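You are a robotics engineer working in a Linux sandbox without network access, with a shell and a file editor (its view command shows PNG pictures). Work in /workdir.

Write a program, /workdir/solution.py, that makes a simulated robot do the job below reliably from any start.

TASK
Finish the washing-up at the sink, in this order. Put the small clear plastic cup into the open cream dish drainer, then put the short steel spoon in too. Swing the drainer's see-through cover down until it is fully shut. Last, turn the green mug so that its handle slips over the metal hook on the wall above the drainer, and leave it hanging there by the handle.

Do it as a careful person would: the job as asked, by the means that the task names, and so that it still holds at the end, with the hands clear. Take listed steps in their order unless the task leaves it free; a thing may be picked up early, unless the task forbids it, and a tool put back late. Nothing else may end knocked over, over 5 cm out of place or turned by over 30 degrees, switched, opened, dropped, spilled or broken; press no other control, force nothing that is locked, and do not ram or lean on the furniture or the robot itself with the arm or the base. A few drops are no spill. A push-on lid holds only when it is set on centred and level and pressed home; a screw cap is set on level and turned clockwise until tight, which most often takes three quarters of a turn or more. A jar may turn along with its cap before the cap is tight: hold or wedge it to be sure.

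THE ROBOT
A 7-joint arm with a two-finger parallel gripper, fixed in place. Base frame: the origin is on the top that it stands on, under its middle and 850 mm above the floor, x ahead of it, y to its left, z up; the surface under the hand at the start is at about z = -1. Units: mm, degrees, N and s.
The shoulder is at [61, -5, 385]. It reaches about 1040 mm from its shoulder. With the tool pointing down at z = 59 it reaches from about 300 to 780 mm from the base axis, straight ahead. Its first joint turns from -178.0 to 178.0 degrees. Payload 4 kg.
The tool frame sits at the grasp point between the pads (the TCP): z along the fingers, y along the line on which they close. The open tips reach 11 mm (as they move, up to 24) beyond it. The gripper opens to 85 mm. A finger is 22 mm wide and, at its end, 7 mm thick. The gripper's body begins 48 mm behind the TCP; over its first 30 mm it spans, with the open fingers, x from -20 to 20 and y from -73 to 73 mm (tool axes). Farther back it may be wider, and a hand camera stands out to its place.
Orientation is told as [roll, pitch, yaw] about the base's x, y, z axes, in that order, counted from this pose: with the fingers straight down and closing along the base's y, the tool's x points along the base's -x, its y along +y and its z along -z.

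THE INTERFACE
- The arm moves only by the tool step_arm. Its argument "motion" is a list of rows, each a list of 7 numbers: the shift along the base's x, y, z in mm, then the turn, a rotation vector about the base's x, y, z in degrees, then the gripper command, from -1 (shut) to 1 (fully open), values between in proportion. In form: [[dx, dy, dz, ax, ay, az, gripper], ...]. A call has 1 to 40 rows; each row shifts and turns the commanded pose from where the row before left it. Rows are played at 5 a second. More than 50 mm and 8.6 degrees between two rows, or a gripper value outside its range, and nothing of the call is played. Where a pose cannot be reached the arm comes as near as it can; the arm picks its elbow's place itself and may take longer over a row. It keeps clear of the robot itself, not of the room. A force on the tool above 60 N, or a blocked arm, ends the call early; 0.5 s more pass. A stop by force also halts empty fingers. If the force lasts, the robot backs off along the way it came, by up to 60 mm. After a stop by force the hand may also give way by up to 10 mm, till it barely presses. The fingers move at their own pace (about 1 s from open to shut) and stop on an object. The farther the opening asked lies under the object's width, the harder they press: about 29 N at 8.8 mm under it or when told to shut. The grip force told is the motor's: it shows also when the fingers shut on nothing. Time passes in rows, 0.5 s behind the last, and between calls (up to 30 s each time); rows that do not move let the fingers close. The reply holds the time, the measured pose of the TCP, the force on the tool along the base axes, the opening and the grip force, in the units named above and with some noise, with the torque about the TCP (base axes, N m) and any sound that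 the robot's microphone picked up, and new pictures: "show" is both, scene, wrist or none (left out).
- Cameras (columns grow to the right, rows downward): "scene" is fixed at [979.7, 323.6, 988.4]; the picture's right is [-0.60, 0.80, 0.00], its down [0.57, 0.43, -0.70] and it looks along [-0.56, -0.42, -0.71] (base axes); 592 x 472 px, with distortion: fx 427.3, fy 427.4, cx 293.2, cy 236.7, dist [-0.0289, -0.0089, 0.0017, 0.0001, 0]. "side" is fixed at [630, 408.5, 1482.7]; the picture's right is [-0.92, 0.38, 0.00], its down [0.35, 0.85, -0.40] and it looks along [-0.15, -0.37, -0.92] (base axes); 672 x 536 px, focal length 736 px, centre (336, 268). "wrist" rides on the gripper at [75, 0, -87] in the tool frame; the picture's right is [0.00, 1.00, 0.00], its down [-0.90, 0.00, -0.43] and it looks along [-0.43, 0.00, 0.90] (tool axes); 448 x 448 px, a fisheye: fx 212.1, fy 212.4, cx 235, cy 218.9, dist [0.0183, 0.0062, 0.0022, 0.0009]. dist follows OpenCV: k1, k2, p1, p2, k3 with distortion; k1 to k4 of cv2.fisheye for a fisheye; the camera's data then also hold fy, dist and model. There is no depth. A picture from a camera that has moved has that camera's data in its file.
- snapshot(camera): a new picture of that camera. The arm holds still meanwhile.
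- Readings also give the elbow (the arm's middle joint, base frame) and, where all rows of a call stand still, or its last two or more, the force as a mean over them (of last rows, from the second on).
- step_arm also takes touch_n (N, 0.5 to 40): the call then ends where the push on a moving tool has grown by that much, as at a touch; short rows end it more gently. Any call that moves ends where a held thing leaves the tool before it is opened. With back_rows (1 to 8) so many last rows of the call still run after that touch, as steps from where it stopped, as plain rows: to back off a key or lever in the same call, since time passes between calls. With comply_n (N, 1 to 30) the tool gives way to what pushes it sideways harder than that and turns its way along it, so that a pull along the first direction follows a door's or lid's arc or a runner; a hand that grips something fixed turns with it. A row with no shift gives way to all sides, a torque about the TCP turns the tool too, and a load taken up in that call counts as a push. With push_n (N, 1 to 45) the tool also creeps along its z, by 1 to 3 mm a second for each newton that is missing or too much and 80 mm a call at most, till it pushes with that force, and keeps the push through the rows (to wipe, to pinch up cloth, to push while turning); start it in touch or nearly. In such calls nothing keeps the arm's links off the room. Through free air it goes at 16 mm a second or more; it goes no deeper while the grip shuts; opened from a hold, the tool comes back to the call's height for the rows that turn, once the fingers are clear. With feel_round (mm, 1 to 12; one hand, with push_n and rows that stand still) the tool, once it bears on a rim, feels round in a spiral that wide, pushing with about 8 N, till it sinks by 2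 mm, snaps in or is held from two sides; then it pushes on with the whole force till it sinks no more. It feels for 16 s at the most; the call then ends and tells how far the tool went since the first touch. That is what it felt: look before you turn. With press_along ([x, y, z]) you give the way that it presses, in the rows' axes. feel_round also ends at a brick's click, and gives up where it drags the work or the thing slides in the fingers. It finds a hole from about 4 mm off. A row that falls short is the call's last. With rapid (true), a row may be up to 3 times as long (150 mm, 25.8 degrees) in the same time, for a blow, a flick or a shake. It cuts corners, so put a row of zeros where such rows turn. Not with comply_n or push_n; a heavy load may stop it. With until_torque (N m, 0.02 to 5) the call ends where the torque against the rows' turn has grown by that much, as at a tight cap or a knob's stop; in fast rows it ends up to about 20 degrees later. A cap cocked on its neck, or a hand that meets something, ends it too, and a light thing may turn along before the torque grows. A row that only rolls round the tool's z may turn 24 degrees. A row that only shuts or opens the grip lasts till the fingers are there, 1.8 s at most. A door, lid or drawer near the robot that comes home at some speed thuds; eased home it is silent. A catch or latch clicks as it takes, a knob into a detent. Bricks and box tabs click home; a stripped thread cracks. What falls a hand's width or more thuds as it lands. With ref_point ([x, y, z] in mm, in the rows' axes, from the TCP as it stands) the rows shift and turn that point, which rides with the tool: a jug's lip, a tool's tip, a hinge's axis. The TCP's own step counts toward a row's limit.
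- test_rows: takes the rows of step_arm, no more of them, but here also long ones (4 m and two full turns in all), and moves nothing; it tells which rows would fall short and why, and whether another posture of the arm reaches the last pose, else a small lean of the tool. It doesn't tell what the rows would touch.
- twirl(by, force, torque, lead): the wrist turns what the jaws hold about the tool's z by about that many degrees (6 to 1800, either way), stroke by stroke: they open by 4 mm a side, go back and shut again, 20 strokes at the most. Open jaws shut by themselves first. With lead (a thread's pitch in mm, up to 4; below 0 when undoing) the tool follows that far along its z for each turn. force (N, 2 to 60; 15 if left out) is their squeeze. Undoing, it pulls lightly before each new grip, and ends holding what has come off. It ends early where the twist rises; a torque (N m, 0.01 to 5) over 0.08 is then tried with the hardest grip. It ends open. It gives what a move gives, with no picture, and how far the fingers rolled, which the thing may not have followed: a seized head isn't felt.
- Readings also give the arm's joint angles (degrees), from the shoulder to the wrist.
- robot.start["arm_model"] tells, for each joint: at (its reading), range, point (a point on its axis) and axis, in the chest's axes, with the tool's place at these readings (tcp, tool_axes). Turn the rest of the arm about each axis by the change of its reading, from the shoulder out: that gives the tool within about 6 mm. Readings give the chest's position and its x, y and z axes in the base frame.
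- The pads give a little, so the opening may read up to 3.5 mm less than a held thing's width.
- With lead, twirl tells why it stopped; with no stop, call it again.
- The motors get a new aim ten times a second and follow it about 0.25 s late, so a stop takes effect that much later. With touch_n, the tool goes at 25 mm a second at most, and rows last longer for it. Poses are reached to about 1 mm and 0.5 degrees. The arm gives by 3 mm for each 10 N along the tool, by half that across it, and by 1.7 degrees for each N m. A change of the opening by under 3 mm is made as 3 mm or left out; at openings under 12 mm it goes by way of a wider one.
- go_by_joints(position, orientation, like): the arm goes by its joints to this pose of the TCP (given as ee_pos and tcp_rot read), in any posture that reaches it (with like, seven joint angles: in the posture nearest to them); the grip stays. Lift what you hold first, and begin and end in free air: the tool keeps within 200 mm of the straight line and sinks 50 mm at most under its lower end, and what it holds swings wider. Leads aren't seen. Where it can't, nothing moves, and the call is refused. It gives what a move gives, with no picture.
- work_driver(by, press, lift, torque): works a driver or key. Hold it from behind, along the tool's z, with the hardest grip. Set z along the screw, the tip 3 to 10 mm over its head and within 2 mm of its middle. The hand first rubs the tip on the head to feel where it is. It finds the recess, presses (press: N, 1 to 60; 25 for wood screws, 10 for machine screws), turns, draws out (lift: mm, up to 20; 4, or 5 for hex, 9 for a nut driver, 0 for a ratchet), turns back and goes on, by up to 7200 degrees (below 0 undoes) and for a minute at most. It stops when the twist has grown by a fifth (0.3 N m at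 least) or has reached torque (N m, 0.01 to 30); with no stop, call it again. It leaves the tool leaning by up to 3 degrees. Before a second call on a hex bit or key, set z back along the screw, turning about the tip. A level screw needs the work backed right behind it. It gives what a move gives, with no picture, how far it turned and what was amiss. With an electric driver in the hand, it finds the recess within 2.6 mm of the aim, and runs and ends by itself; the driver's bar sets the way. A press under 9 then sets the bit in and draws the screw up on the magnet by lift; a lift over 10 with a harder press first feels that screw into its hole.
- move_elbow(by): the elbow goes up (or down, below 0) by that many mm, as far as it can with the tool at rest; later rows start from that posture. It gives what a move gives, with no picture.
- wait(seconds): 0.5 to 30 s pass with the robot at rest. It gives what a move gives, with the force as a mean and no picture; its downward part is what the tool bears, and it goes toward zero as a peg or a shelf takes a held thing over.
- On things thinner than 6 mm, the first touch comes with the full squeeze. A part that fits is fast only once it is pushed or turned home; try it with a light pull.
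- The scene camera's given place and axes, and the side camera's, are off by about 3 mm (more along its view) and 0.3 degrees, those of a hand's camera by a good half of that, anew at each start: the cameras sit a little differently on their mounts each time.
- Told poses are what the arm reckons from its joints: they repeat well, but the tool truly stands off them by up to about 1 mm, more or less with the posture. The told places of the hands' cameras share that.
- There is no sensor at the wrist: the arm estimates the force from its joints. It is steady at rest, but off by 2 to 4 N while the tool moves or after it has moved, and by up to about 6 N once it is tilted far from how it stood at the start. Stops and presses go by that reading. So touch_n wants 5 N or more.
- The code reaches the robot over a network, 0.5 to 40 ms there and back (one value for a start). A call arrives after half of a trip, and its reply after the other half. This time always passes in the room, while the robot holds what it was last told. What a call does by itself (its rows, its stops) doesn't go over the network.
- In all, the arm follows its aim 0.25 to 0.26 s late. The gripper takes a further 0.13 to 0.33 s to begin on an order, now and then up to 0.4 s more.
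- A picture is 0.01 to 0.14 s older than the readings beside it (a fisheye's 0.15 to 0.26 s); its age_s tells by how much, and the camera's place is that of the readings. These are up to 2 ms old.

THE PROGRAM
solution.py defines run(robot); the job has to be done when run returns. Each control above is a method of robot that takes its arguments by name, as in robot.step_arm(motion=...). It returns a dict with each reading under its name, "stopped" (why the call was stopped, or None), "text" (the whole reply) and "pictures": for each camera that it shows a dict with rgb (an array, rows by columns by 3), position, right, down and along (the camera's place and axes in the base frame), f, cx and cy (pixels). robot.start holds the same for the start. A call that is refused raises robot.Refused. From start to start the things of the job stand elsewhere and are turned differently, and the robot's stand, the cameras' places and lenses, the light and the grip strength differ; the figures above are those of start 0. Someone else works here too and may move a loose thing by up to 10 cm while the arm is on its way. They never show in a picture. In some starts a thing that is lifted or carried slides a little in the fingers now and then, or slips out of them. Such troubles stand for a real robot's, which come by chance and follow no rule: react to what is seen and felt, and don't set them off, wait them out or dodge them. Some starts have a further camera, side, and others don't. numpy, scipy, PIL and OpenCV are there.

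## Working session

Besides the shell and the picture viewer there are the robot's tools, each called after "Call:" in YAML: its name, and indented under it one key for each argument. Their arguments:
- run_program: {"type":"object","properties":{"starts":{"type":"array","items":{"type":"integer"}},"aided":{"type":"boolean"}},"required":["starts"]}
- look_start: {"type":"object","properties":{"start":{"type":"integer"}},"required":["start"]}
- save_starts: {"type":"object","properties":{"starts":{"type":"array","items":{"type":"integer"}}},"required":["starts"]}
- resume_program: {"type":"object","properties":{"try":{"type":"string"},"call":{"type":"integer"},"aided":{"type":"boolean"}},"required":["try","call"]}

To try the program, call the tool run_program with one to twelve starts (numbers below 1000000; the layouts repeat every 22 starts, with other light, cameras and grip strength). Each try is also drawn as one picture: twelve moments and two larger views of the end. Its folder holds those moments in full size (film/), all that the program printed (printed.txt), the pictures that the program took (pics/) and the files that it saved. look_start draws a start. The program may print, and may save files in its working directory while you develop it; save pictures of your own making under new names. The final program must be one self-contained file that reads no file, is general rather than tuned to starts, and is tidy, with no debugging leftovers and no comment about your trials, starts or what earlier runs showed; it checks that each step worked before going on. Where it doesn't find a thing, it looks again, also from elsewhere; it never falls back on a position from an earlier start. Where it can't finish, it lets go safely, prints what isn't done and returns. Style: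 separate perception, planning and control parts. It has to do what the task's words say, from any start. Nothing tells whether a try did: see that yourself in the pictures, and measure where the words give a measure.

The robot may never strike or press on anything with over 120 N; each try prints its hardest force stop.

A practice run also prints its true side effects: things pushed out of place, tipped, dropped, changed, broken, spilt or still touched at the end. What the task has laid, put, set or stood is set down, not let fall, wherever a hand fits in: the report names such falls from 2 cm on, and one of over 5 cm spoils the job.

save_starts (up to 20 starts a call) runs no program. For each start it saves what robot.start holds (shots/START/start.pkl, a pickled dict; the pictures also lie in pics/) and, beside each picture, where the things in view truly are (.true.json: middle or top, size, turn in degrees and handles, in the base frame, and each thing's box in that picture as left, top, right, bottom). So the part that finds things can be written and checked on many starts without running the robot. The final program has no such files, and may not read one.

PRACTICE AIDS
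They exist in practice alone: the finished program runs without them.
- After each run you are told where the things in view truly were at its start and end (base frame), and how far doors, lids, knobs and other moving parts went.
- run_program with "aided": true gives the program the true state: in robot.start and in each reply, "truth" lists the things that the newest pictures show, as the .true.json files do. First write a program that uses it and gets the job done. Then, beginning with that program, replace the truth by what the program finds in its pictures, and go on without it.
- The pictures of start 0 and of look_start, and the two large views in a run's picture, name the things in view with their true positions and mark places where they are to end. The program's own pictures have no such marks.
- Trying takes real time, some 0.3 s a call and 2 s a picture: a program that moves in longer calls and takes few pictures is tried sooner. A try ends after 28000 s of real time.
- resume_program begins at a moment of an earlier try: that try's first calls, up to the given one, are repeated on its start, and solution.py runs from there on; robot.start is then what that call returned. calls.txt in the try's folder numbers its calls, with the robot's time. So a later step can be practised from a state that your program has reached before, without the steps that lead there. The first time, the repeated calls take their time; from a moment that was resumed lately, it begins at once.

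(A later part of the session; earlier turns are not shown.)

```bash
cd /workdir; grep -A16 "cup slipped" runs/028_start66/debug.txt | grep -v "mug None" | cut -c1-170; echo; grep -A40 "find_thing mug upright 0.[89]" runs/028_start73/debug.txt | cut -c1-170 | head -24; echo; grep -B2 -A12 "mug slipped" runs/028_start72/debug.txt | grep "left the\|find_thing\|track\|sequel" | cut -c1-170; ls dev; for s in 66 72 73 75; do grep -m1 "left the tool" runs/025_start$s/debug.txt | cut -c1-12;  done; grep -c REFUSED runs/025_start{66,72,75}/debug.txt runs/023_start63/debug.txt; grep -m1 "left the tool" runs/023_start63/debug.txt | cut -c1-12
```

```text
Mishap: the cup slipped out of the fingers
# 21 t64 pic 2 put_in:cup.take.locate.look_round.look_from w20.1
     find_thing cup upright 0.64 [-70.5  35.8  18. ] yaw -0 (1.4s)
     choose_with_sequel n4 score 563 pen 12 q [ 50  63  87 129 109 -54  29] grip [23.8 26.7 75.7] [ 0.1 -0.3 -1. ] goal [-108.   36.] -15 seq 285 (0.8s)
# 25 t71 pic 3 put_in:cup.take w36.0
     track_thing upright 0.73 [-68.5  37.7  18. ] yaw -0 (0.1s)
# 27 t74 step put_in:cup.take D [-44.7  64.5  93.5] F [0.8, -0.3, 1.4] w 36.0 0.1 free
Mishap: the fingers missed the cup
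# 33 t83 pic 4 put_in:cup.take.locate.look_round.look_from w20.1
     drainer [ 473.2 -168.1    0. ] 0.2 moved [1.1 0.4 0. ] -0.4
     find_thing cup upright 0.71 [-47.6 -53.3  18. ] yaw -0 (1.6s)
     choose_with_sequel n4 score 385 pen 113 q [ 44  66  77 120 130 -44 -61] grip [-28.9  21.3  74.9] [-0.1 -0.5 -0.9] goal [-108.   36.] -30 seq 288 (0.9s)
# 37 t94 pic 5 put_in:cup.take w36.0
     track_thing upright 0.61 [-40.  -48.2  18. ] yaw -0 (0.1s)
# 39 t98 step put_in:cup.take D [-69.4 -26.7  92. ] F [0.5, 1.1, 1.9] w 36.0 0.0 free

     find_thing mug upright 0.92 [280.  101.7   3. ] yaw -164 (0.9s)
     choose_with_sequel n8 score 520 pen -14 q [ 48  75  38  26 -29  77 -48] grip [-35.4 -10.9  71.9] [-0.   0.2 -1. ] goal [280.  101.7] -124 seq 246 (3.3s)
# 113 t255 pic 16 hang_mug.take_mug.take w34.6
     track_thing upright 0.81 [280.8 101.5   3. ] yaw -166 (0.0s)
# 115 t259 step hang_mug.take_mug.take D [312.3 121.   74.8] F [1.0, 1.0, 1.6] w 34.6 0.2 free
# 118 t265 step hang_mug.take_mug.set_down D [293.  136.2  75.6] F [-0.1, 0.7, -0.7] w 6.3 24.5 touched
# 124 t275 pic 17 hang_mug.take_mug.take.locate.look_round.look_from w33.9
     find_thing mug upright 0.84 [282.  102.6   3. ] yaw -123 (1.0s)
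     choose_with_sequel n5 score 505 pen 12 q [ 45  77  29  20 -20  80 -55] grip [-32.7  17.3  71.9] [ 0.1  0.2 -1. ] seq 263 (1.2s)
# 128 t282 pic 18 hang_mug.take_mug.take w33.9
     track_thing upright 0.74 [284.8 104.2   3. ] yaw -125 (0.0s)
# 130 t286 step hang_mug.take_mug.take D [317.4 120.9  74.9] F [-1.0, -0.8, 1.4] w 33.9 0.0 free
# 137 t299 pic 19 hang_mug w6.3
     find_mug_grip [-32.   15.4  69.9] 59.9 (0.3s)
     choose n8 score 292 pen 12 q [ 80  59 131  98 -90  81  20] grip [-32.   15.4  69.9] [ 0.1  0.1 -1. ] (0.3s)
# 139 t304 step hang_mug.thread D [106.6 -57.6 564.4] F [-0.7, -0.3, -0.4] w 6.3 24.5 free
# 140 t306 step hang_mug.thread D [106.3 -57.  526. ] F [1.2, -1.1, 0.8] w 6.3 24.3 free
# 141 t308 step hang_mug.thread.caught D [105.7 -50.9 525.9] F [3.0, -1.2, 0.8] w 6.3 24.5 touched
# 143 t314 step hang_mug.thread.turn_down D [ 38.1 -67.7 451.5] F [2.9, 0.9, 1.1] w 6.3 24.1 free
# 144 t315 step hang_mug D [ 38.6 -68.  448.1] F [2.6, 0.8, 1.2] w 6.3 24.7 touched
# 152 t333 pic 20 hang_mug.look_at_hook.look_from w28.0
     mug_hangs True (0.0s)
Done: cup and spoon are in the drainer, its cover is shut and the mug hangs on the hook.
end t 333.2 drainer [527.2 148.7   0. ] 44.7

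# 92 t214 step hang_mug.take_mug.lift D [286.   81.3 133.4] F [0.4, 0.1, 0.0] w 0.0 29.2 ['stopped in row 5: the held thing left the tool; the commanded pose is now the m
     find_thing mug upright 0.74 [254.3  68.9   3. ] yaw -98 (0.8s)
     choose_with_sequel n5 score 523 pen 6 q [  41   71  -21   34 -149  -74  101] grip [-19.7  31.3  71.9] [ 0.2  0.1 -1. ] seq 252 (2.3s)
     track_thing upright 0.74 [254.   70.7   3. ] yaw -100 (0.0s)
base.py
c1.py
c2.py
c3.py
c4.py
c5.py
c6.py
common_test.py
data.py
debug.py
e1.py
e2.py
e3.py
e4.py
e5.py
e6.py
e7.py
e8.py
e9.py
exp.py
f1.py
f2.py
f3.py
f4.py
f5.py
f6.py
f7.py
feas.py
flow1.py
g1.py
h1.py
h2.py
inject.py
inject2.py
kin.py
m1.py
mg.py
mock.py
model.py
models.py
p1.py
p10.py
p11.py
p12.py
p13.py
p14.py
p15.py
p16.py
p17.py
p18.py
p19.py
p2.py
p20.py
p21.py
p22.py
p23.py
p24.py
p25.py
p26.py
p27.py
p28.py
p29.py
p3.py
p30.py
p31.py
p32.py
p33.py
p34.py
p4.py
p5.py
p6.py
p7.py
p8.py
p9.py
perc_v0.py
replay.py
spy.py
t1.py
t2.py
t3.py
t4.py
t5.py
t6.py
t7.py
t8.py
t9.py
# 16 t53 ste
# 14 t42 ste
# 17 t45 ste
# 16 t50 ste
runs/025_start66/debug.txt:0
runs/025_start72/debug.txt:0
runs/025_start75/debug.txt:0
runs/023_start63/debug.txt:0
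# 18 t49 ste
```

```bash
cd /workdir; ls; wc -l src/*.py; cat build.sh; ls runs 2>/dev/null | tail -30
```

```text
M.sh
MM.sh
P.sh
all.txt
build.sh
dev
mk.sh
mont.py
mt.py
pics
runs
shots
solution.py
src
src_025
start0
tr.py
two.sh
util.py
view
x.sh
  114 src/0_common.py
   31 src/1_shapes.py
  329 src/2_perception.py
  256 src/2b_things.py
  335 src/3_planning.py
  278 src/3b_plans.py
  114 src/4_control.py
  381 src/5_task.py
 1838 total
#!/bin/bash
# build.sh [extra files]: join the parts into solution.py
cd /workdir; python3 - "$@" <<'P'
import sys,glob
parts=[open(f).read().strip('\n') for f in sorted(glob.glob('src/*.py'))+sys.argv[1:]]
open('solution.py','w').write('\n\n\n'.join(parts)+'\n')
P
python3 -c "import solution"; wc -l solution.py
023_start62
023_start63
024_start0
024_start1
024_start11
024_start15
024_start16
024_start21
024_start3
024_start4
024_start7
024_start8
025_start64
025_start65
025_start66
025_start67
025_start68
025_start69
025_start70
025_start71
025_start72
025_start73
025_start74
025_start75
026_start73
027_start66
028_start66
028_start72
028_start73
028_start75
```

```bash
cd /workdir; cat src/4_control.py src/5_task.py
```

```text
# ======================================================================================
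# Control
# ======================================================================================

TOOL_DOWN = np.diag([-1.0, 1.0, -1.0])
REFUSED = "refused a move"
EMPTY_GRIP = 1.2


class Arm:
    """Turns poses and joint paths into calls of the robot, and keeps its latest readings."""

    def __init__(self, robot):
        self.robot = robot
        self.model = ArmModel(robot.start)
        self.reply = robot.start
        self.aim = self.pose
        self.asked_opening = FULL_OPENING

    @property
    def pose(self):
        pose = shift(self.reply["ee_pos"])
        pose[:3, :3] = Rotation.from_euler("xyz", self.reply["tcp_rot"], degrees=True).as_matrix() @ TOOL_DOWN
        return pose

    @property
    def joints(self):
        return np.array(self.reply["joint angles"], float)

    @property
    def opening(self):
        return self.reply["gripper_width"]

    @property
    def holds(self):
        """Whether there is something between the fingers."""
        return self.opening > EMPTY_GRIP and self.reply["grasp_force"] > 2

    @property
    def balls(self):
        """The arm and the hand as rows of centres and radii."""
        hand = hand_balls(self.opening)
        balls = np.column_stack([part.squeeze() for part in self.model.balls(self.joints[None], hand)])
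        balls[-len(hand):, :3] = apply(self.pose, hand[:, :3])
        return balls

    def drive(self, control, goal, **arguments):
        """Calls one of the robot's controls that should take the tool to goal; gives the reason if it did not."""
        try:
            self.reply = control(**arguments)
        except self.robot.Refused:
            return REFUSED
        self.aim = self.pose if self.reply["stopped"] else goal
        return self.reply["stopped"]

    def play(self, poses, **options):
        """One row for each pose; gives the reason if the robot stopped early."""
        grip = 2 * self.asked_opening / FULL_OPENING - 1
        for first in range(0, len(poses), 40):
            batch = poses[first:first + 40]
            rows = [[*map(float, np.hstack(difference(a, b))), grip] for a, b in zip([self.aim] + batch, batch)]
            stop = self.drive(self.robot.step_arm, batch[-1], motion=rows, **options)
            if stop:
                return stop
        return None

    def from_here(self, poses):
        """The poses after the first, shifted as if the first were where the tool is."""
        return [shift(difference(poses[0], self.aim)[0]) @ pose for pose in poses[1:]]

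    def move(self, poses, speed=150, turn_speed=35, **options):
        """Goes straight from pose to pose, setting off and arriving gently."""
        rows = subdivide([self.aim] + list(poses), speed / 5, turn_speed / 5)
        if len(rows) > 2 and "touch_n" not in options:
            halves = [subdivide([a, b], *(np.array(distance(a, b)) / 1.9 + 1e-6))
                      for a, b in ((self.aim, rows[0]), (rows[-2], rows[-1]))]
            rows = halves[0] + rows[1:-1] + halves[1]
        return self.play(rows, **options)

    def grip(self, opening):
        self.asked_opening = opening
        return self.play([self.aim])

    def grip_gently(self):
        """Closes the fingers step by step, only till they press with a few newtons."""
        while self.reply["grasp_force"] < 4 and self.asked_opening > 40:
            self.grip(self.asked_opening - 3.2)

    def hop(self, joints):
        """Goes by the joints to this posture, or to one a little short of it if the robot refuses."""
        for nearby in joints + np.outer([0, 0.04, 0.08, 0.15], self.joints - joints):
            pose = self.model.forward(nearby[None])[0][0]
            angles = Rotation.from_matrix(pose[:3, :3] @ TOOL_DOWN).as_euler("xyz", degrees=True)
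            stop = self.drive(self.robot.go_by_joints, pose, position=pose[:3, 3].tolist(),
                              orientation=angles.tolist(), like=nearby.tolist())
            if stop != REFUSED:
                return stop or ("took another posture" if Planner.travel(nearby, self.joints) > 25 else None)
        return REFUSED

    def follow(self, route):
        """Goes along straight pieces between the joint waypoints."""
        for a, b in zip(route, route[1:]):
            for joints in np.linspace(a, b, int(np.ceil(Planner.travel(a, b) / 45)) + 1)[1:]:
                stop = self.hop(joints)
                if stop == REFUSED:
                    stop = self.hop((self.joints + joints) / 2) or self.hop(joints)
                if stop:
                    return stop
        return None

    def look(self, cameras=("wrist",)):
        """A view from each of these cameras, once the arm has been at rest for longer than their pictures lag."""
        self.reply = self.robot.wait(seconds=0.5)
        return [View(self.robot.snapshot(camera=camera)["pictures"][camera], self.balls) for camera in cameras]
# ======================================================================================
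# The job
# ======================================================================================

STOWED = ("cup", "spoon")
LOOKOUTS = [(130, 300), (260, 130), (-70, 60), (-80, 310), (-260, 120)]
HOOK_EYES = [(-130, 130, 560), (-10, 170, 540), (-100, 190, 610)]
THREADING_SHIFTS = [(0, 0, 0), (0, 0, -12), (0, -6, 0), (0, 6, -5), (0, 0, 12), (-9, 0, -5), (9, 0, -5), (0, -4, -22)]
SHUT_ANGLE = 1.3


@dataclass
class Load:
    """What the hand holds: the thing as it lay, the way and plan it was taken by, and the posture above its old place."""

    thing: Thing
    way: Way
    plan: Plan
    lifted: np.ndarray = None


class Job:
    """Does the steps with the arm, by what the cameras show of the room."""

    def __init__(self, robot):
        self.arm = Arm(robot)
        self.planner = Planner(self.arm.model)
        self.room = Room()
        self.first_pictures = robot.start["pictures"]
        self.load = None
        self.troubles = []

    # ---- Moving ----------------------------------------------------------------------

    def hand(self):
        carried = carried_balls(self.load.plan.grip, BALLS[self.load.thing.name]) if self.load else ()
        return hand_balls(self.arm.opening, load=carried)

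    def check(self, stop=None):
        """Raises if the hand has lost its load, or if a move that should have run freely was stopped."""
        if self.load and not self.arm.holds:
            thing, grip = self.load.thing, self.load.plan.grip
            below = shift(*(self.arm.pose @ invert(grip))[:2, 3], COUNTER_Z)
            self.room.things[thing.name], self.load = Thing(thing.name, "upright", below, 0.0), None
            raise Trouble(f"the {thing.name} slipped out of the fingers")
        if stop:
            raise Trouble("the arm " + stop.split(";")[0])

    def go(self, joints):
        if Planner.travel(joints, self.arm.joints) > 3:
            self.check(self.arm.follow(self.planner.route(self.arm.joints, joints, obstacles(self.room), self.hand())))

    def set_down(self, depth):
        """Lowers the load till it is borne, by this depth at the most, and lets go of it."""
        self.arm.move([raised(self.arm.aim, -depth)], 15 if depth < 50 else 25, touch_n=5)
        self.check()
        thing, grip = self.load.thing, self.load.plan.grip
        self.arm.grip(self.load.way.opening)
        self.room.things[thing.name] = replace(thing, place=self.arm.pose @ invert(thing.lie @ grip))
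        self.load = None

    def free_hand(self):
        """Sets down whatever the hand holds, where it came from if possible, and draws back."""
        if self.load and self.load.lifted is not None:
            with contextlib.suppress(Trouble):
                self.go(self.load.lifted)
        if self.load:
            with contextlib.suppress(Trouble):
                self.set_down(self.arm.aim[2, 3])
        if self.arm.asked_opening == 0:
            self.arm.grip(20)
        if self.room.hook is not None:
            self.arm.move([self.planner.way_out(self.arm.joints, self.arm.aim, obstacles(self.room), self.hand())], 60)

    def persist(self, step):
        """Tries a step till it works, freeing the hand after each mishap."""
        self.troubles, self.room.doubts = [], []
        while len(self.troubles) < 9 and sum(isinstance(trouble, Impasse) for trouble in self.troubles) < 2:
            try:
                return step()
            except Trouble as trouble:
                print("Mishap:", trouble)
                self.troubles.append(trouble)
                self.free_hand()
        raise self.troubles[-1]

    # ---- Looking ---------------------------------------------------------------------

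    def look_from(self, plans):
        self.go(self.planner.choose(plans, self.arm.joints, obstacles(self.room), self.hand(), 5).joints)
        view, = self.arm.look()
        view.drainer = self.room.watch_drainer(view)
        return view

    def get_bearings(self):
        """Finds the drainer, its open cover and the hook; looks again with the hand elsewhere if one is missing."""
        room = self.room
        views = [View(picture, self.arm.balls) for picture in self.first_pictures.values()]
        for side in (1, -1, -1, 1):
            room.take_overview(views)
            if room.hook is not None and room.cover_angle is not None:
                return
            self.arm.move([turn(Z, 10 * side) @ raised(self.arm.aim, 30)], 60, 15)
            views = self.arm.look(self.first_pictures)
        raise Impasse("the drainer with its open cover and the hook were not found")

    def look_round(self, name):
        """Looks for a thing where it was last known to be, then all round the drainer."""
        room, spots = self.room, LOOKOUTS
        if name in room.things:
            last = room.spot(room.things[name])[:2]
            spots = [last] + sorted(LOOKOUTS, key=lambda spot: np.linalg.norm(spot - last))
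        for spot in spots:
            with contextlib.suppress(Impasse):
                views = [self.look_from(views_from_above(room.drainer, spot))]
                thing = room.find(views, name)
                if not thing:
                    views.append(self.look_from(views_from_above(room.drainer, spot, views[0].eye)))
                    thing = room.find(views, name, 0.8)
                if thing:
                    return thing
        return None

    def locate(self, name):
        """Finds a thing; a doubted find counts only if there is no other."""
        thing = self.look_round(name)
        if not thing and self.room.doubts:
            self.room.doubts.clear()
            thing = self.look_round(name)
        if not thing:
            raise Impasse(f"the {name} was not found")
        self.room.things[name] = thing
        return thing

    # ---- Cup and spoon ---------------------------------------------------------------

    def take(self, name):
        """Finds a thing and grips it in a way that also suits what is to follow."""
        arm, room = self.arm, self.room
        thing = self.locate(name)
        if thing.score < 1.3 * KINDS[name].sure:
            room.doubts.append(thing)
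        way, plan = plan_taking(self.planner, room, thing, arm.joints)
        arm.grip(way.opening)
        self.go(plan.joints)
        thing = track_thing(arm.look()[0], thing, 9)
        if not thing:
            raise Trouble(f"the {name} is no longer where it was seen")
        room.things[name] = thing
        pick = thing.pose @ plan.grip
        self.check(arm.move([backed(pick, 45)], 80))
        if name == "spoon":
            self.check(arm.move([raised(pick, 10)], 25, touch_n=6))
            arm.move([raised(pick, -8)], 15, touch_n=5)
        else:
            self.check(arm.move([pick], 25, touch_n=6))
        if way.gentle:
            arm.grip_gently()
        else:
            arm.grip(0)
        if not arm.holds:
            raise Trouble(f"the fingers missed the {name}")
        room.doubts.clear()
        self.load = Load(room.things.pop(name), way, plan)

    def lift(self, poses):
        self.check(self.arm.move(poses, 100))
        self.load.lifted = self.arm.joints

    def review(self, names):
        """Sees where these things, which have been put into the drainer, are by now."""
        room = self.room
        view = self.look_from(views_from_above(room.drainer, (-80, 70)))
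        for name in names:
            with contextlib.suppress(Impasse):
                room.things[name] = track_thing(view, room.things[name], 15) or self.locate(name)

    def in_place(self, name):
        return in_goal(self.room.spot(self.room.things[name]))

    def put_in(self, name):
        arm, room = self.arm, self.room
        if self.troubles and name == "spoon":
            self.review(["cup"])
        self.take(name)
        thing, plan = self.load.thing, self.load.plan
        way = way_into_drainer(room.drainer, thing, plan.grip, plan.goal)
        self.lift(way[:1])
        self.check(arm.move(way[1:len(plan.poses) - 2]))
        lowering = self.planner.choose(lowering_plans(room, thing, plan), arm.joints, obstacles(room),
                                       hand_balls(arm.opening), 1, 0.6)
        self.go(lowering.joints)
        self.check(arm.move(lowering.poses[:2], 25, touch_n=8))
        self.set_down(26)
        self.check(arm.move([backed(arm.aim, HOVER[name])], 100))
        placed = replace(thing, place=room.drainer @ plan.goal)
        room.things[name] = track_thing(arm.look()[0], placed, 21) or self.locate(name)
        if not self.in_place(name) or thing.rest != "upright" and not leaves_room(room, room.things[name]):
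            raise Trouble(f"the {name} did not stay where it was put")

    def stow(self, name):
        """Puts a thing into the drainer; one that lies in there but cannot be taken again is left as it is."""
        try:
            self.persist(lambda: self.put_in(name))
        except Trouble as trouble:
            if name not in self.room.things or not in_tub(self.room.spot(self.room.things[name])):
                raise
            print(f"The {name} went into the drainer, but may not have been set down properly: {trouble}")

    def put_back(self):
        """If the cup or the spoon has been moved since, puts them in again from that one on."""
        with contextlib.suppress(Trouble):
            self.persist(lambda: self.review(STOWED))
        for name in itertools.dropwhile(self.in_place, STOWED):
            self.stow(name)

    # ---- Cover -----------------------------------------------------------------------

    def swing_cover(self):
        """Leads the cover down by its tab, then lets the tab ride down between the loosened fingers."""
        arm, room = self.arm, self.room
        plan = self.planner.choose(cover_plans(room.drainer, room.cover_angle - 0.5), arm.joints,
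                                   obstacles(room, ["cover"]), hand_balls(30, False), 10)
        self.go(plan.joints)
        view, = arm.look()
        angle, score = find_open_cover(view, room.watch_drainer(view))
        if score > 0.42 and abs(angle - room.cover_angle) > 5:
            room.cover_angle = angle
            raise Trouble("the cover is no longer where it was seen")
        arc = cover_arc(room.drainer, plan.grip, room.cover_angle - 0.5)
        room.cover_angle = None
        try:
            self.check(arm.move(arc[:1], 25, touch_n=6))
            arm.grip(0)
            if not arm.holds:
                raise Trouble("the fingers missed the cover's tab")
            self.check(arm.move(arc[1:], 100, 25))
            arm.grip(16)
            seat = arm.aim[2, 3] - 21
            for _ in range(4):
                arm.move([raised(arm.aim, seat - arm.aim[2, 3])], 10, touch_n=5)
                if arm.pose[2, 3] < seat + 5:
                    break
                arm.move([raised(arm.pose, 2), shift(4 * room.drainer[:3, 1] + 2 * Z) @ arm.pose], 20)
            arm.move([raised(arm.pose, 2)], 20)
            room.cover_angle = 0.0
        finally:
            arm.grip(max(arm.asked_opening, 16))
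            arm.move([backed(arm.aim, 60)], 60)

    def press_cover(self):
        arm, room = self.arm, self.room
        arm.grip(0)
        plan = self.planner.choose(pressing_plans(room.drainer, room.cover_angle), arm.joints,
                                   obstacles(room, ["cover"]), hand_balls(0, False))
        self.go(plan.joints)
        arm.move(plan.poses[1:], 15, touch_n=12)
        self.check(arm.move(plan.poses[:1], 60))

    def shut_cover(self):
        arm, room = self.arm, self.room
        arm.grip(35)
        if room.cover_angle is None:
            room.take_overview(arm.look(self.first_pictures))
        if room.cover_angle is not None and room.cover_angle >= 20:
            self.look_from(views_from(room.drainer, (-30, 270, 420), (0, 40, 280)))
            self.swing_cover()
        elif room.cover_angle:
            self.press_cover()
        arm.grip(35)
        for eye in ((0, 240, 350), (-60, 270, 330)):
            view = self.look_from(views_from(room.drainer, eye, (0, 180, 130)))
            angle, score = find_low_cover(view, view.drainer)
            if score > 0.18 and angle <= SHUT_ANGLE:
                room.cover_angle = 0.0
                return
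        room.cover_angle = angle if score > 0.18 else None
        raise Trouble("the cover is not seen to be shut")

    # ---- Mug -------------------------------------------------------------------------

    def look_at_hook(self, eye):
        return self.look_from(views_from(self.room.hook, eye, (0, 20, 520)))

    def measure_hook(self, first_view):
        views = [first_view]
        for eye in HOOK_EYES[1:]:
            views.append(self.look_at_hook(eye))
            rough, _ = best_fit([refine_hook(views[-1:], self.room.hook), find_hook(views[-1], self.room.drainer)])
            hook, score = refine_hook(views, rough)
            if score > 0.33:
                self.room.hook = hook
                return
        raise Trouble("the hook is not seen from close by")

    def take_mug(self):
        """Lifts the mug and brings it before the hook; one that stands badly for that is turned on its place first."""
        arm = self.arm
        for _ in range(3):
            self.take("mug")
            plan = self.load.plan
            moved = arm.aim @ invert(plan.poses[1])
            self.lift([moved @ pose for pose in plan.poses[2:]])
            if plan.goal is None:
                return self.go(plan.sequel.joints)
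            self.set_down(16)
            self.check(arm.move([backed(arm.aim, HOVER["mug"])], 100))
        raise Impasse("the mug could not be turned so as to take it")

    def caught(self):
        """Whether a light pull away from the wall finds the handle held by the hook."""
        seated = self.arm.aim
        held = self.arm.move([shift(24 * self.room.hook[:3, 1]) @ seated], 12, touch_n=5)
        self.check(self.arm.move([seated], 25) if held else None)
        return bool(held)

    def turn_down(self, poses):
        """Turns the mug down about its handle, yielding wherever it presses. If it will not go, turns it back."""
        arm, rows, done = self.arm, poses[:1] + subdivide(poses, 8, 3), 0
        for force in (10, 10, 13, 16):
            if not arm.play(arm.from_here(rows[done:]), touch_n=force):
                return True
            self.check()
            done = np.argmin([distance(arm.aim, row)[1] for row in rows])
        self.check(arm.play(arm.from_here(rows[done::-1])))
        return False

    def thread(self, before, above, seated, *swing):
        """Lowers the handle over the hook's tip and turns the mug down; tells whether that worked, else goes back."""
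        arm = self.arm
        self.check(arm.move([before], 50))
        if not arm.move([above], 25, touch_n=6) and arm.move([seated], 20, touch_n=6):
            arm.move([raised(arm.aim, 3)], 20)
        self.check()
        if distance(arm.pose, seated)[0] < 12 and self.caught() and self.turn_down([seated, *swing]):
            return True
        arm.move([raised(arm.aim, above[2, 3] - arm.aim[2, 3])], 25, touch_n=10)
        self.check(arm.move([before], 50))
        return False

    def hang_mug(self):
        arm, room = self.arm, self.room
        view = self.look_at_hook(HOOK_EYES[0])
        if mug_hangs(view, room.hook):
            return
        self.measure_hook(view)
        self.take_mug()
        for offset in THREADING_SHIFTS:
            grip = find_mug_grip(arm.look()[0], arm.pose, self.load.plan.grip)
            plan = self.planner.choose(hanging_plans(room.hook @ shift(offset), grip), arm.joints, obstacles(room),
                                       hand_balls(24), 3, 1.0)
            self.go(plan.joints)
            if self.thread(*plan.poses[:-1]):
                break
        else:
            raise Trouble("the mug's handle did not catch on the hook")
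        arm.move([raised(arm.aim, -12)], 12, touch_n=5)
        self.check()
        arm.grip(28)
        room.things["mug"], self.load = Thing("mug", "upright", room.hook @ shift(0, 45, 400), 0.0), None
        self.check(arm.move([backed(arm.aim, 70)], 40))
        if not any(mug_hangs(self.look_at_hook(eye), room.hook) for eye in ((-110, 220, 520), (-40, 260, 500))):
            raise Trouble("the mug is not seen to hang on the hook")


def run(robot):
    job = Job(robot)
    steps = {"putting the cup into the drainer": lambda: job.stow("cup"),
             "putting the spoon into the drainer": lambda: job.stow("spoon"),
             "making sure that both are in": job.put_back,
             "shutting the cover": lambda: job.persist(job.shut_cover),
             "hanging up the mug": lambda: job.persist(job.hang_mug)}
    try:
        job.get_bearings()
        for name, step in list(steps.items()):
            step()
            del steps[name]
    except Trouble as trouble:
        print(f"Stopped, as {trouble}. Not done: {', '.join(steps)}.")
    else:
        print("Done: cup and spoon are in the drainer, its cover is shut and the mug hangs on the hook.")
```

```bash
cd /workdir; cat src/0_common.py src/1_shapes.py src/3b_plans.py
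```

```text
"""Washing-up at the sink: cup and spoon into the drainer, cover shut, mug onto its hook.

Lengths are in mm, angles in degrees, forces in N. Poses are 4x4 matrices in the base frame.
The drainer's own frame lies on the counter under the middle of the cover's hinge:
x along the hinge (towards the ribs), y out of the drainer's front, z up.
"""
import contextlib
import itertools
from dataclasses import dataclass, replace

import cv2
import numpy as np
from scipy.spatial.transform import Rotation

# ======================================================================================
# Geometry
# ======================================================================================

X, Y, Z = np.eye(3)


class Trouble(Exception):
    """A step did not work out."""


class Impasse(Trouble):
    """A step found no way to go on."""


def unit(v):
    v = np.asarray(v, float)
    return v / np.linalg.norm(v, axis=-1, keepdims=True)


def heading(angle):
    """Level unit vector(s) at this angle from x."""
    a = np.radians(angle)
    return np.stack([np.cos(a), np.sin(a), np.zeros_like(a)], -1)


def bearing(v):
    return np.degrees(np.arctan2(v[1], v[0]))


def wrap(angle):
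    return (angle + 180) % 360 - 180


def shift(*offset):
    pose = np.eye(4)
    pose[:3, 3] = np.hstack(offset)
    return pose


def raised(pose, height):
    return shift(0, 0, height) @ pose


def backed(pose, length):
    return pose @ shift(0, 0, -length)


def turn(axis, angle, about=(0, 0, 0)):
    pose = np.eye(4)
    pose[:3, :3] = Rotation.from_rotvec(unit(axis) * angle, degrees=True).as_matrix()
    pose[:3, 3] = about - pose[:3, :3] @ about
    return pose


def frame(origin, z, x):
    """The pose at origin with this z axis and its x axis as near to x as can be."""
    z = unit(z)
    x = unit(x - z * np.dot(x, z))
    pose = shift(origin)
    pose[:3, :3] = np.column_stack([x, np.cross(z, x), z])
    return pose


def standing(x, y, z, yaw):
    return shift(x, y, z) @ turn(Z, yaw)


def invert(pose):
    return np.linalg.inv(pose)


def apply(pose, points):
    return np.asarray(points, float) @ pose[:3, :3].T + pose[:3, 3]


def difference(a, b):
    """Shift and rotation vector that take pose a to pose b."""
    return b[:3, 3] - a[:3, 3], Rotation.from_matrix(b[:3, :3] @ a[:3, :3].T).as_rotvec(degrees=True)


def distance(a, b):
    """How far two poses are apart, in mm and in degrees."""
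    move, spin = difference(a, b)
    return np.linalg.norm(move), np.linalg.norm(spin)


def subdivide(poses, step, angle):
    """The poses after the first, with so many more between them that no gap exceeds step or angle."""
    result = []
    for a, b in zip(poses, poses[1:]):
        move, spin = difference(a, b)
        count = max(1, int(np.ceil(max(np.linalg.norm(move) / step, np.linalg.norm(spin) / angle))))
        for part in np.arange(1, count + 1) / count:
            pose = shift(a[:3, 3] + part * move)
            pose[:3, :3] = Rotation.from_rotvec(part * spin, degrees=True).as_matrix() @ a[:3, :3]
            result.append(pose)
    return result


# ======================================================================================
# Shapes of the things and of the hand
# ======================================================================================

COUNTER_Z = 3.0
TUB_RIM_Z, TUB_FLOOR_Z = 127.0, 18.0
TUB_RIM = (198.0, -163.0, 223.0, 52.0)          # half width, back, front, corner radius
TUB_RIM_WIDTH = 14.5
RIBS_X, RIBS_Y, RIBS_Z = 0.5 + 33.7 * np.arange(5), (-90.0, 145.0), 51.0
HINGE = np.array([0.0, 0.0, 279.0])
COVER_OPEN = 112.0
COVER_PROFILE = [(0, 279), (120, 274), (175, 246), (208, 195), (212, 130)]      # (y, z) when shut
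TAB = np.array([0.0, 222.0, 133.0])             # middle of the cover's white tab when shut
TAB_SIZE = (100.0, 24.0, 5.0)

CUP_HEIGHT, CUP_TOP_R, CUP_FOOT_R = 81.0, 36.7, 24.5
MUG_HEIGHT, MUG_R, MUG_BODY_R = 78.0, 39.0, 37.0
MUG_HANDLE = [(40, 0, 66.5), (54, 0, 66), (63.5, 0, 60), (66.5, 0, 50), (65.5, 0, 30), (57.5, 0, 20), (40, 0, 13.5)]
HOOK_WIRE = [(0, 10.5, 553), (0, 10.5, 497), (0, 22, 485), (0, 33, 486), (0, 41.5, 495), (0, 42.5, 512)]
WALL_BEHIND_HINGE = 175.0

FINGER_REACH = 24.0                             # the shut fingers' tips beyond the TCP
FULL_OPENING = 85.0
CAMERA_IN_TOOL = frame((75, 0, -87), (-0.43, 0, 0.903), X)


def cover_pose(angle):
    """The motion, in the drainer's frame, that opens the shut cover by this angle."""
    return turn(X, angle, HINGE)


HOVER = {"cup": 75.0, "spoon": 100.0, "mug": 75.0}
GIRTH_OPENING = 80.0
BALLS = {"cup": [(0, 0, 24, 30), (0, 0, 58, 40)],
         "spoon": [(-55, 0, 4, 10), (-30, 0, 6, 10), (-5, 0, 8, 10), (30, 0, 8, 19), (52, 0, 8, 19)],
         "mug": [(0, 0, 22, 45), (0, 0, 56, 45), (60, 0, 28, 15), (60, 0, 57, 15)]}
BOUNDS = {"cup": ((-35, -35, 0), (35, 35, 82)), "mug": ((-35, -35, 0), (70, 35, 82))}


def obstacles(room, without=(), further=()):
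    """The space that the room's things take up, but for the named ones, and with some further ones."""
    boxes = drainer_boxes(room.drainer) + kitchen_boxes(room.hook) + stand_boxes()
    if "cover" not in without:
        for angle in (0, COVER_OPEN) if room.cover_angle is None else (room.cover_angle,):
            boxes += cover_boxes(room.drainer, angle)
    things = [thing for name, thing in room.things.items() if name not in without] + list(further)
    return Space(boxes + [box(thing.pose, *BOUNDS[thing.name]) for thing in things if thing.name in BOUNDS])


def in_goal(spot):
    """Whether a spot in the drainer's frame lies well on the flat part of its floor."""
    return -150 < spot[0] < -30 and -5 < spot[1] < 165


def carried_balls(grip, balls):
    """Balls of a held thing, from its own frame into the tool's."""
    balls = np.array(balls, float)
    balls[:, :3] = apply(invert(grip), balls[:, :3])
    return balls.tolist()


def rim_grip(radius, height, azimuth, side, lean=0.0, tilt=0.0):
    """The tool pose, in a vessel's frame, that pinches its wall with one finger inside."""
    spot = np.array([radius, 0.0, height])
    return turn(Z, azimuth) @ turn(X, tilt, spot - 8 * Z) @ turn(Y, lean, spot) @ frame(spot, -Z, side * Y)


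def view_pose(eye, target, up, pitch=20.0):
    """The tool pose that puts the camera at eye, with the target well above the fingers in its picture."""
    return frame(eye, np.subtract(target, eye), up) @ turn(Y, -pitch) @ invert(CAMERA_IN_TOOL)


def views_from_above(drainer, spot, unlike=None):
    """Plans for looking down on a spot in the drainer's frame, if need be from an eye well away from another."""
    plans = []
    for offset in itertools.product((0, -90, 90), (0, 80, 150), (0, 80)):
        target, eye = apply(drainer, [(*spot[:2], COUNTER_Z), np.add((*spot[:2], 278), offset)])
        penalty = 0.4 * np.linalg.norm(offset) + (0 if unlike is None else max(0, 80 - np.linalg.norm((eye - unlike)[:2])))
        plans += [Plan([view_pose(eye, target, heading(yaw))], penalty) for yaw in range(0, 360, 45)]
    return plans


def views_from(pose, eye, target):
    """Plans for looking at a target from an eye, both given in this frame, with the hand rolled any way."""
    eye, target = apply(pose, [eye, target])
    level = frame(eye, target - eye, pose[:3, 0])
    return [Plan([view_pose(eye, target, (level @ turn(Z, roll))[:3, 0])]) for roll in range(0, 360, 45)]


def way_into_drainer(drainer, thing, grip, spot):
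    """Poses of the tool that carry a thing from its place to above a spot in the drainer."""
    start = invert(drainer) @ thing.place
    inside = in_tub(start[:3, 3])
    low = inside and (thing.name == "cup" or distance(start, spot)[0] < 20)
    under_hood = start[1, 3] < 20
    height = start[2, 3] + (15 if under_hood else 55) if low else TUB_RIM_Z + 26
    yaws = bearing(start[:3, 0]) + np.array([0.1, 0.35, 0.6]) * wrap(bearing(spot[:3, 0]) - bearing(start[:3, 0]))
    x, y, crossing = start[0, 3], max(start[1, 3], 265), np.clip(start[0, 3], -110, 110)
    round_front = [standing(*stop, height, yaw) for *stop, yaw in zip((x, crossing, crossing / 2), (y, 265, 165), yaws)]
    stops = [raised(start, height - start[2, 3]), *([] if inside else round_front), raised(spot, height - spot[2, 3])]
    return [drainer @ stop @ thing.lie @ grip for stop in stops]


def stowing_plans(drainer, thing, grip, spot, penalty):
    """Going down on a thing and carrying it to above its spot; or only lifting it, to go on from there by the joints."""
    pick = thing.pose @ grip
    poses = [backed(pick, HOVER[thing.name]), raised(pick, 14 * (thing.name == "spoon"))]
    poses += way_into_drainer(drainer, thing, grip, spot)
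    return [Plan(poses, penalty, grip, spot), Plan(poses[:3], penalty + 90, grip, spot)]


def all_stowing_plans(drainer, thing, grips, spots):
    """Stowing plans for each grip with each spot; both come with their penalties."""
    return [plan for (grip, first), (spot, second) in itertools.product(grips, spots)
            for plan in stowing_plans(drainer, thing, grip, spot, first + second)]


def lowering_plans(room, thing, plan):
    """The way on from a stowing plan: down to just above the spot and back out."""
    low = room.drainer @ raised(plan.goal, 12) @ thing.lie @ plan.grip
    return [Plan([way_into_drainer(room.drainer, thing, plan.grip, plan.goal)[-1], low, backed(low, HOVER[thing.name])])]


def spoon_grip(side=1, tilt=0.0):
    """The tool pose, in the spoon's frame, that takes it by its neck."""
    return turn(Y, tilt, (2, 0, 0)) @ frame((2, 0, FINGER_REACH), -Z, side * X)


def spoon_spots(drainer, space):
    """The spots, with their penalties, where the drainer's floor is free for the spoon; best in front of the cup."""
    places = itertools.product((-120, -104, -88, -72, -56), (38, 66, 94, 122, 140), range(-80, 91, 15), (0, 180))
    spots = [(standing(x, y, TUB_FLOOR_Z, yaw + flip), 0.3 * np.hypot(x + 88, y - 122) + 0.15 * abs(yaw - 25))
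             for x, y, yaw, flip in places]
    gaps = space.gaps_at([drainer @ raised(spot, 20) for spot, _ in spots], np.array(BALLS["spoon"]))
    return list(itertools.compress(spots, gaps > 0))


def leaves_room(room, cup):
    """Whether the hand can lay the spoon in beside a cup that is there."""
    space = obstacles(room, room.things, [cup])
    lows = [room.drainer @ raised(spot, 12) @ spoon_grip() for spot, _ in spoon_spots(room.drainer, space)]
    return sum(space.gaps_at([low, backed(low, HOVER["spoon"])], hand_balls(27)).min() > 2 for low in lows) > 5


def cup_plans(room, cup):
    """Plans for taking an upright cup by its wall and standing it at the back of the drainer, gripped from the front."""
    plans = []
    own_yaw = room.yaw(cup)
    endings = [(36, 120, 15, 0), (36, 30, -15, 10), (52, 90, 0, 30), (52, 120, 0, 30), (52, 60, -15, 40),
               (36, 120, 30, 110), (36, 0, -30, 110)]
    for yaw, side, (depth, final, tilt, penalty) in itertools.product(range(0, 360, 15), (1, -1), endings):
        grip = rim_grip(CUP_TOP_R - 1, CUP_HEIGHT - 5, yaw - own_yaw, side, 8, tilt)
        spot = standing(-108, depth, TUB_FLOOR_Z, own_yaw + final - yaw)
        plans += stowing_plans(room.drainer, cup, grip, spot, penalty + 0.1 * abs(wrap(yaw - final)))
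    return plans


def girth_grips(cup):
    """Tool poses, with their penalties, that take a lying or inverted cup round its girth with the palm clear of it."""
    if cup.rest == "inverted":
        return [(turn(Z, yaw) @ turn(Y, tilt, 25 * Z) @ frame(25 * Z, Z, X), abs(tilt))
                for yaw, tilt in itertools.product(range(0, 360, 30), (0, -20, 20))]
    stations = ((30, 9), (30, -11), (30, -26), (25, -41), (15, -56), (15, 9), (45, 9), (55, 29), (58, 50))
    return [(backed(turn(Z, roll) @ turn(Y, tilt, height * Z) @ frame(height * Z, X, side * Z), 2 + abs(roll) / 4),
             abs(roll) + abs(tilt - 9) / 2 + abs(height - 30))
            for (height, tilt), roll, side in itertools.product(stations, (0, -15, 15, -30, 30, -45, 45), (1, -1))]


def fallen_cup_plans(room, cup):
    """Plans for laying a cup that has fallen over in the drainer as it lies, so that the spoon still fits in."""
    space, hand = obstacles(room, ["cup"]), hand_balls(GIRTH_OPENING)
    grips = [(grip, penalty) for grip, penalty in girth_grips(cup)
             if space.gaps_at([cup.pose @ backed(grip, length) for length in (0, HOVER["cup"])], hand).min() > 0]
    spots = [(standing(x, y, TUB_FLOOR_Z, room.yaw(cup) + spin), penalty + 0.2 * abs(spin))
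             for x, y, penalty in ((-88, 40, 0), (-105, 30, 15), (-70, 30, 15), (-50, 40, 30), (-88, 15, 30), (-80, 135, 40))
             for spin in range(-120, 121, 30)]
    spots = [(spot, penalty) for spot, penalty in spots if leaves_room(room, replace(cup, place=room.drainer @ spot))]
    return all_stowing_plans(room.drainer, cup, grips, spots)


def spoon_plans(room, spoon):
    """Plans for taking the spoon and laying it where the drainer's floor is free, or where it lies if that will do."""
    space, hand = obstacles(room, ["spoon"]), hand_balls(27)
    spots = spoon_spots(room.drainer, space)
    if in_goal(room.spot(spoon)):
        spots.append((invert(room.drainer) @ spoon.place, -30))
    plans = []
    for side, tilt in itertools.product((1, -1), (0, -15, 15, -25, 25, -35, 35)):
        grip = spoon_grip(side, tilt)
        gaps = space.gaps_at([room.drainer @ raised(spot, 12) @ grip for spot, _ in spots], hand)
        plans += all_stowing_plans(room.drainer, spoon, [(grip, 2 * abs(tilt))], itertools.compress(spots, gaps > 0))
    return plans


def cover_arc(drainer, grip, angle):
    """Poses of the tool that lead the tab from this angle to just above its seat."""
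    return [drainer @ cover_pose(a) @ grip for a in np.linspace(angle, 4, int(angle / 6) + 2)]


def cover_plans(drainer, angle):
    plans = []
    for skew, side in itertools.product((0, 15, 30, 45, -15), (1, -1)):
        grip = turn(Z, skew, TAB) @ frame(TAB + 21 * Y, -Y, side * X)
        arc = cover_arc(drainer, grip, angle)
        plans.append(Plan([backed(arc[0], 60)] + arc + [backed(arc[-1], 60)], abs(skew) * 0.3, grip))
    return plans


def pressing_plans(drainer, angle):
    """Plans for pressing the tab of a cover that stands ajar down with the shut fingers' tips."""
    tools = [turn(X, -tilt, TAB) @ frame(TAB + (FINGER_REACH + 2.5) * Z, -Z, side * X) for tilt in (20, 35) for side in (1, -1)]
    return [Plan([raised(drainer @ cover_pose(angle) @ tool, 25), raised(drainer @ tool, -3)]) for tool in tools]


def off_the_sink(room, mug):
    """The shift that takes the mug from the sink's edge as near to the drainer's side as there is room for it."""
    space, balls = obstacles(room, ["mug"]), np.array(BALLS["mug"])
    shifts = [shift(-length * room.drainer[:3, 0]) for length in np.arange(0, max(room.spot(mug)[0] - 235, 1), 4)]
    clear = [aside for aside in shifts if space.gaps_at([aside @ raised(mug.pose, z) for z in (50, 80)], balls).min() > 4]
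    return clear[-1] if clear else np.eye(4)


def mug_grips():
    """Tool poses, with their penalties, that pinch the mug's rim away from its handle."""
    return [(rim_grip(MUG_R - 2, MUG_HEIGHT - 6, azimuth, side, 0, tilt), 0.6 * abs(tilt) + 0.2 * max(azimuth - 195, 75 - azimuth, 0))
            for azimuth, side, tilt in itertools.product(range(60, 301, 15), (1, -1), (0, -10, 10, -20, 20, -30, 30))]


def mug_plans(room, mug):
    """Plans for taking the mug, best with the handle in the camera's sight, and lifting it away from the sink."""
    plans, aside = [], off_the_sink(room, mug)
    for grip, penalty in mug_grips():
        pick = mug.pose @ grip
        lifts = [(0, [raised(pick, 12), aside @ raised(pick, 25), aside @ raised(pick, 170)]), (70, [raised(pick, 60)])]
        plans += [Plan([backed(pick, HOVER["mug"]), pick] + lift, penalty + 90 * hidden_handle(grip) + extra, grip)
                  for extra, lift in lifts]
    return plans


def handy_mug_plans(room, mug):
    return [plan for plan in mug_plans(room, mug) if plan.penalty < 45]


def turning_plans(room, mug):
    """Plans for turning the mug on its place, just off the counter, so that its handle points more towards the wall."""
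    plans, wanted = [], wrap(-75 - room.yaw(mug))
    for (grip, penalty), spin in itertools.product(mug_grips(), np.arange(40, min(abs(wanted), 120) + 1, 20)):
        pick, spins = mug.pose @ grip, [turn(Z, angle) for angle in np.linspace(0, np.copysign(spin, wanted), 6)]
        poses = [backed(pick, HOVER["mug"]), pick] + [raised(mug.pose, 8) @ part @ grip for part in spins]
        plans.append(Plan(poses, penalty - spin / 2, grip, invert(room.drainer) @ mug.place @ spins[-1]))
    return plans


def mug_on_hook(hook, out, height, along, swing, skew, pitch):
    """The mug lying mouth towards the robot, with a point of its handle's outer bar at (out, height).

    At swing 0 the handle points at the wall, at swing 90 it points up.
    """
    attitude = turn(Z, -skew) @ turn(Y, pitch) @ turn(X, -swing) @ frame((0, 0, 0), -X, -Y)
    return hook @ shift(0, out, height) @ attitude @ shift(-67, 0, -along)


def hanging_plans(hook, grip):
    """Plans that bring the handle before the hook, over it and down on it, turn the mug down and draw back."""
    stages = [(85, 545, 45, 0), (27, 535, 45, 0), (27, 497, 45, 0)]
    stages += [(25, 495, 45 + swing / 10, swing) for swing in (15, 30, 45, 60)]
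    plans = []
    for skew, pitch, penalty in ((20, 28, 0), (22, 35, 5), (25, 42, 12)):
        poses = [mug_on_hook(hook, *stage, skew, pitch) @ grip for stage in stages]
        plans.append(Plan(poses + [backed(poses[-1], 70)], penalty, grip))
    return plans


def to_the_hook(room, mug, plan):
    return hanging_plans(room.hook, plan.grip)


def drawing_back(room, mug, plan):
    return [Plan([plan.poses[-1], backed(plan.poses[-1], HOVER["mug"])])]


@dataclass
class Way:
    """A way of taking a thing: its plans, the plans that follow one of them, and the fingers' opening beforehand."""

    plans: object
    sequels: object
    opening: float
    gentle: bool = False                        # the thing would crack under the fingers' full force
    effort: float = 0.6                         # what the arm's travel from a plan to its sequel costs
    least: float = -np.inf                      # the score that the sequel has to reach


WAYS = {**{("mug", rest): [Way(mug_plans, to_the_hook, 34, effort=0.2)] for rest in KINDS["mug"].rests},
        ("mug", "upright"): [Way(handy_mug_plans, to_the_hook, 34, effort=0.2, least=240), Way(turning_plans, drawing_back, 34),
                             Way(mug_plans, to_the_hook, 34, effort=0.2)],
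        ("cup", "upright"): [Way(cup_plans, lowering_plans, 36)],
        ("cup", "lying"): [Way(fallen_cup_plans, lowering_plans, GIRTH_OPENING, True)],
        ("cup", "inverted"): [Way(fallen_cup_plans, lowering_plans, GIRTH_OPENING, True)],
        ("spoon", "upright"): [Way(spoon_plans, lowering_plans, 27)]}


def plan_taking(planner, room, thing, joints):
    """The first way of taking this thing that the arm can follow, with its best plan."""
    for way in WAYS[thing.name, thing.rest]:
        with contextlib.suppress(Impasse):
            return way, planner.choose_with_sequel(way.plans(room, thing), lambda plan: way.sequels(room, thing, plan), joints,
                                                   obstacles(room, [thing.name]), hand_balls(way.opening), way.effort, way.least)
    raise Impasse(f"no clear way of taking the {thing.name} was found")
```

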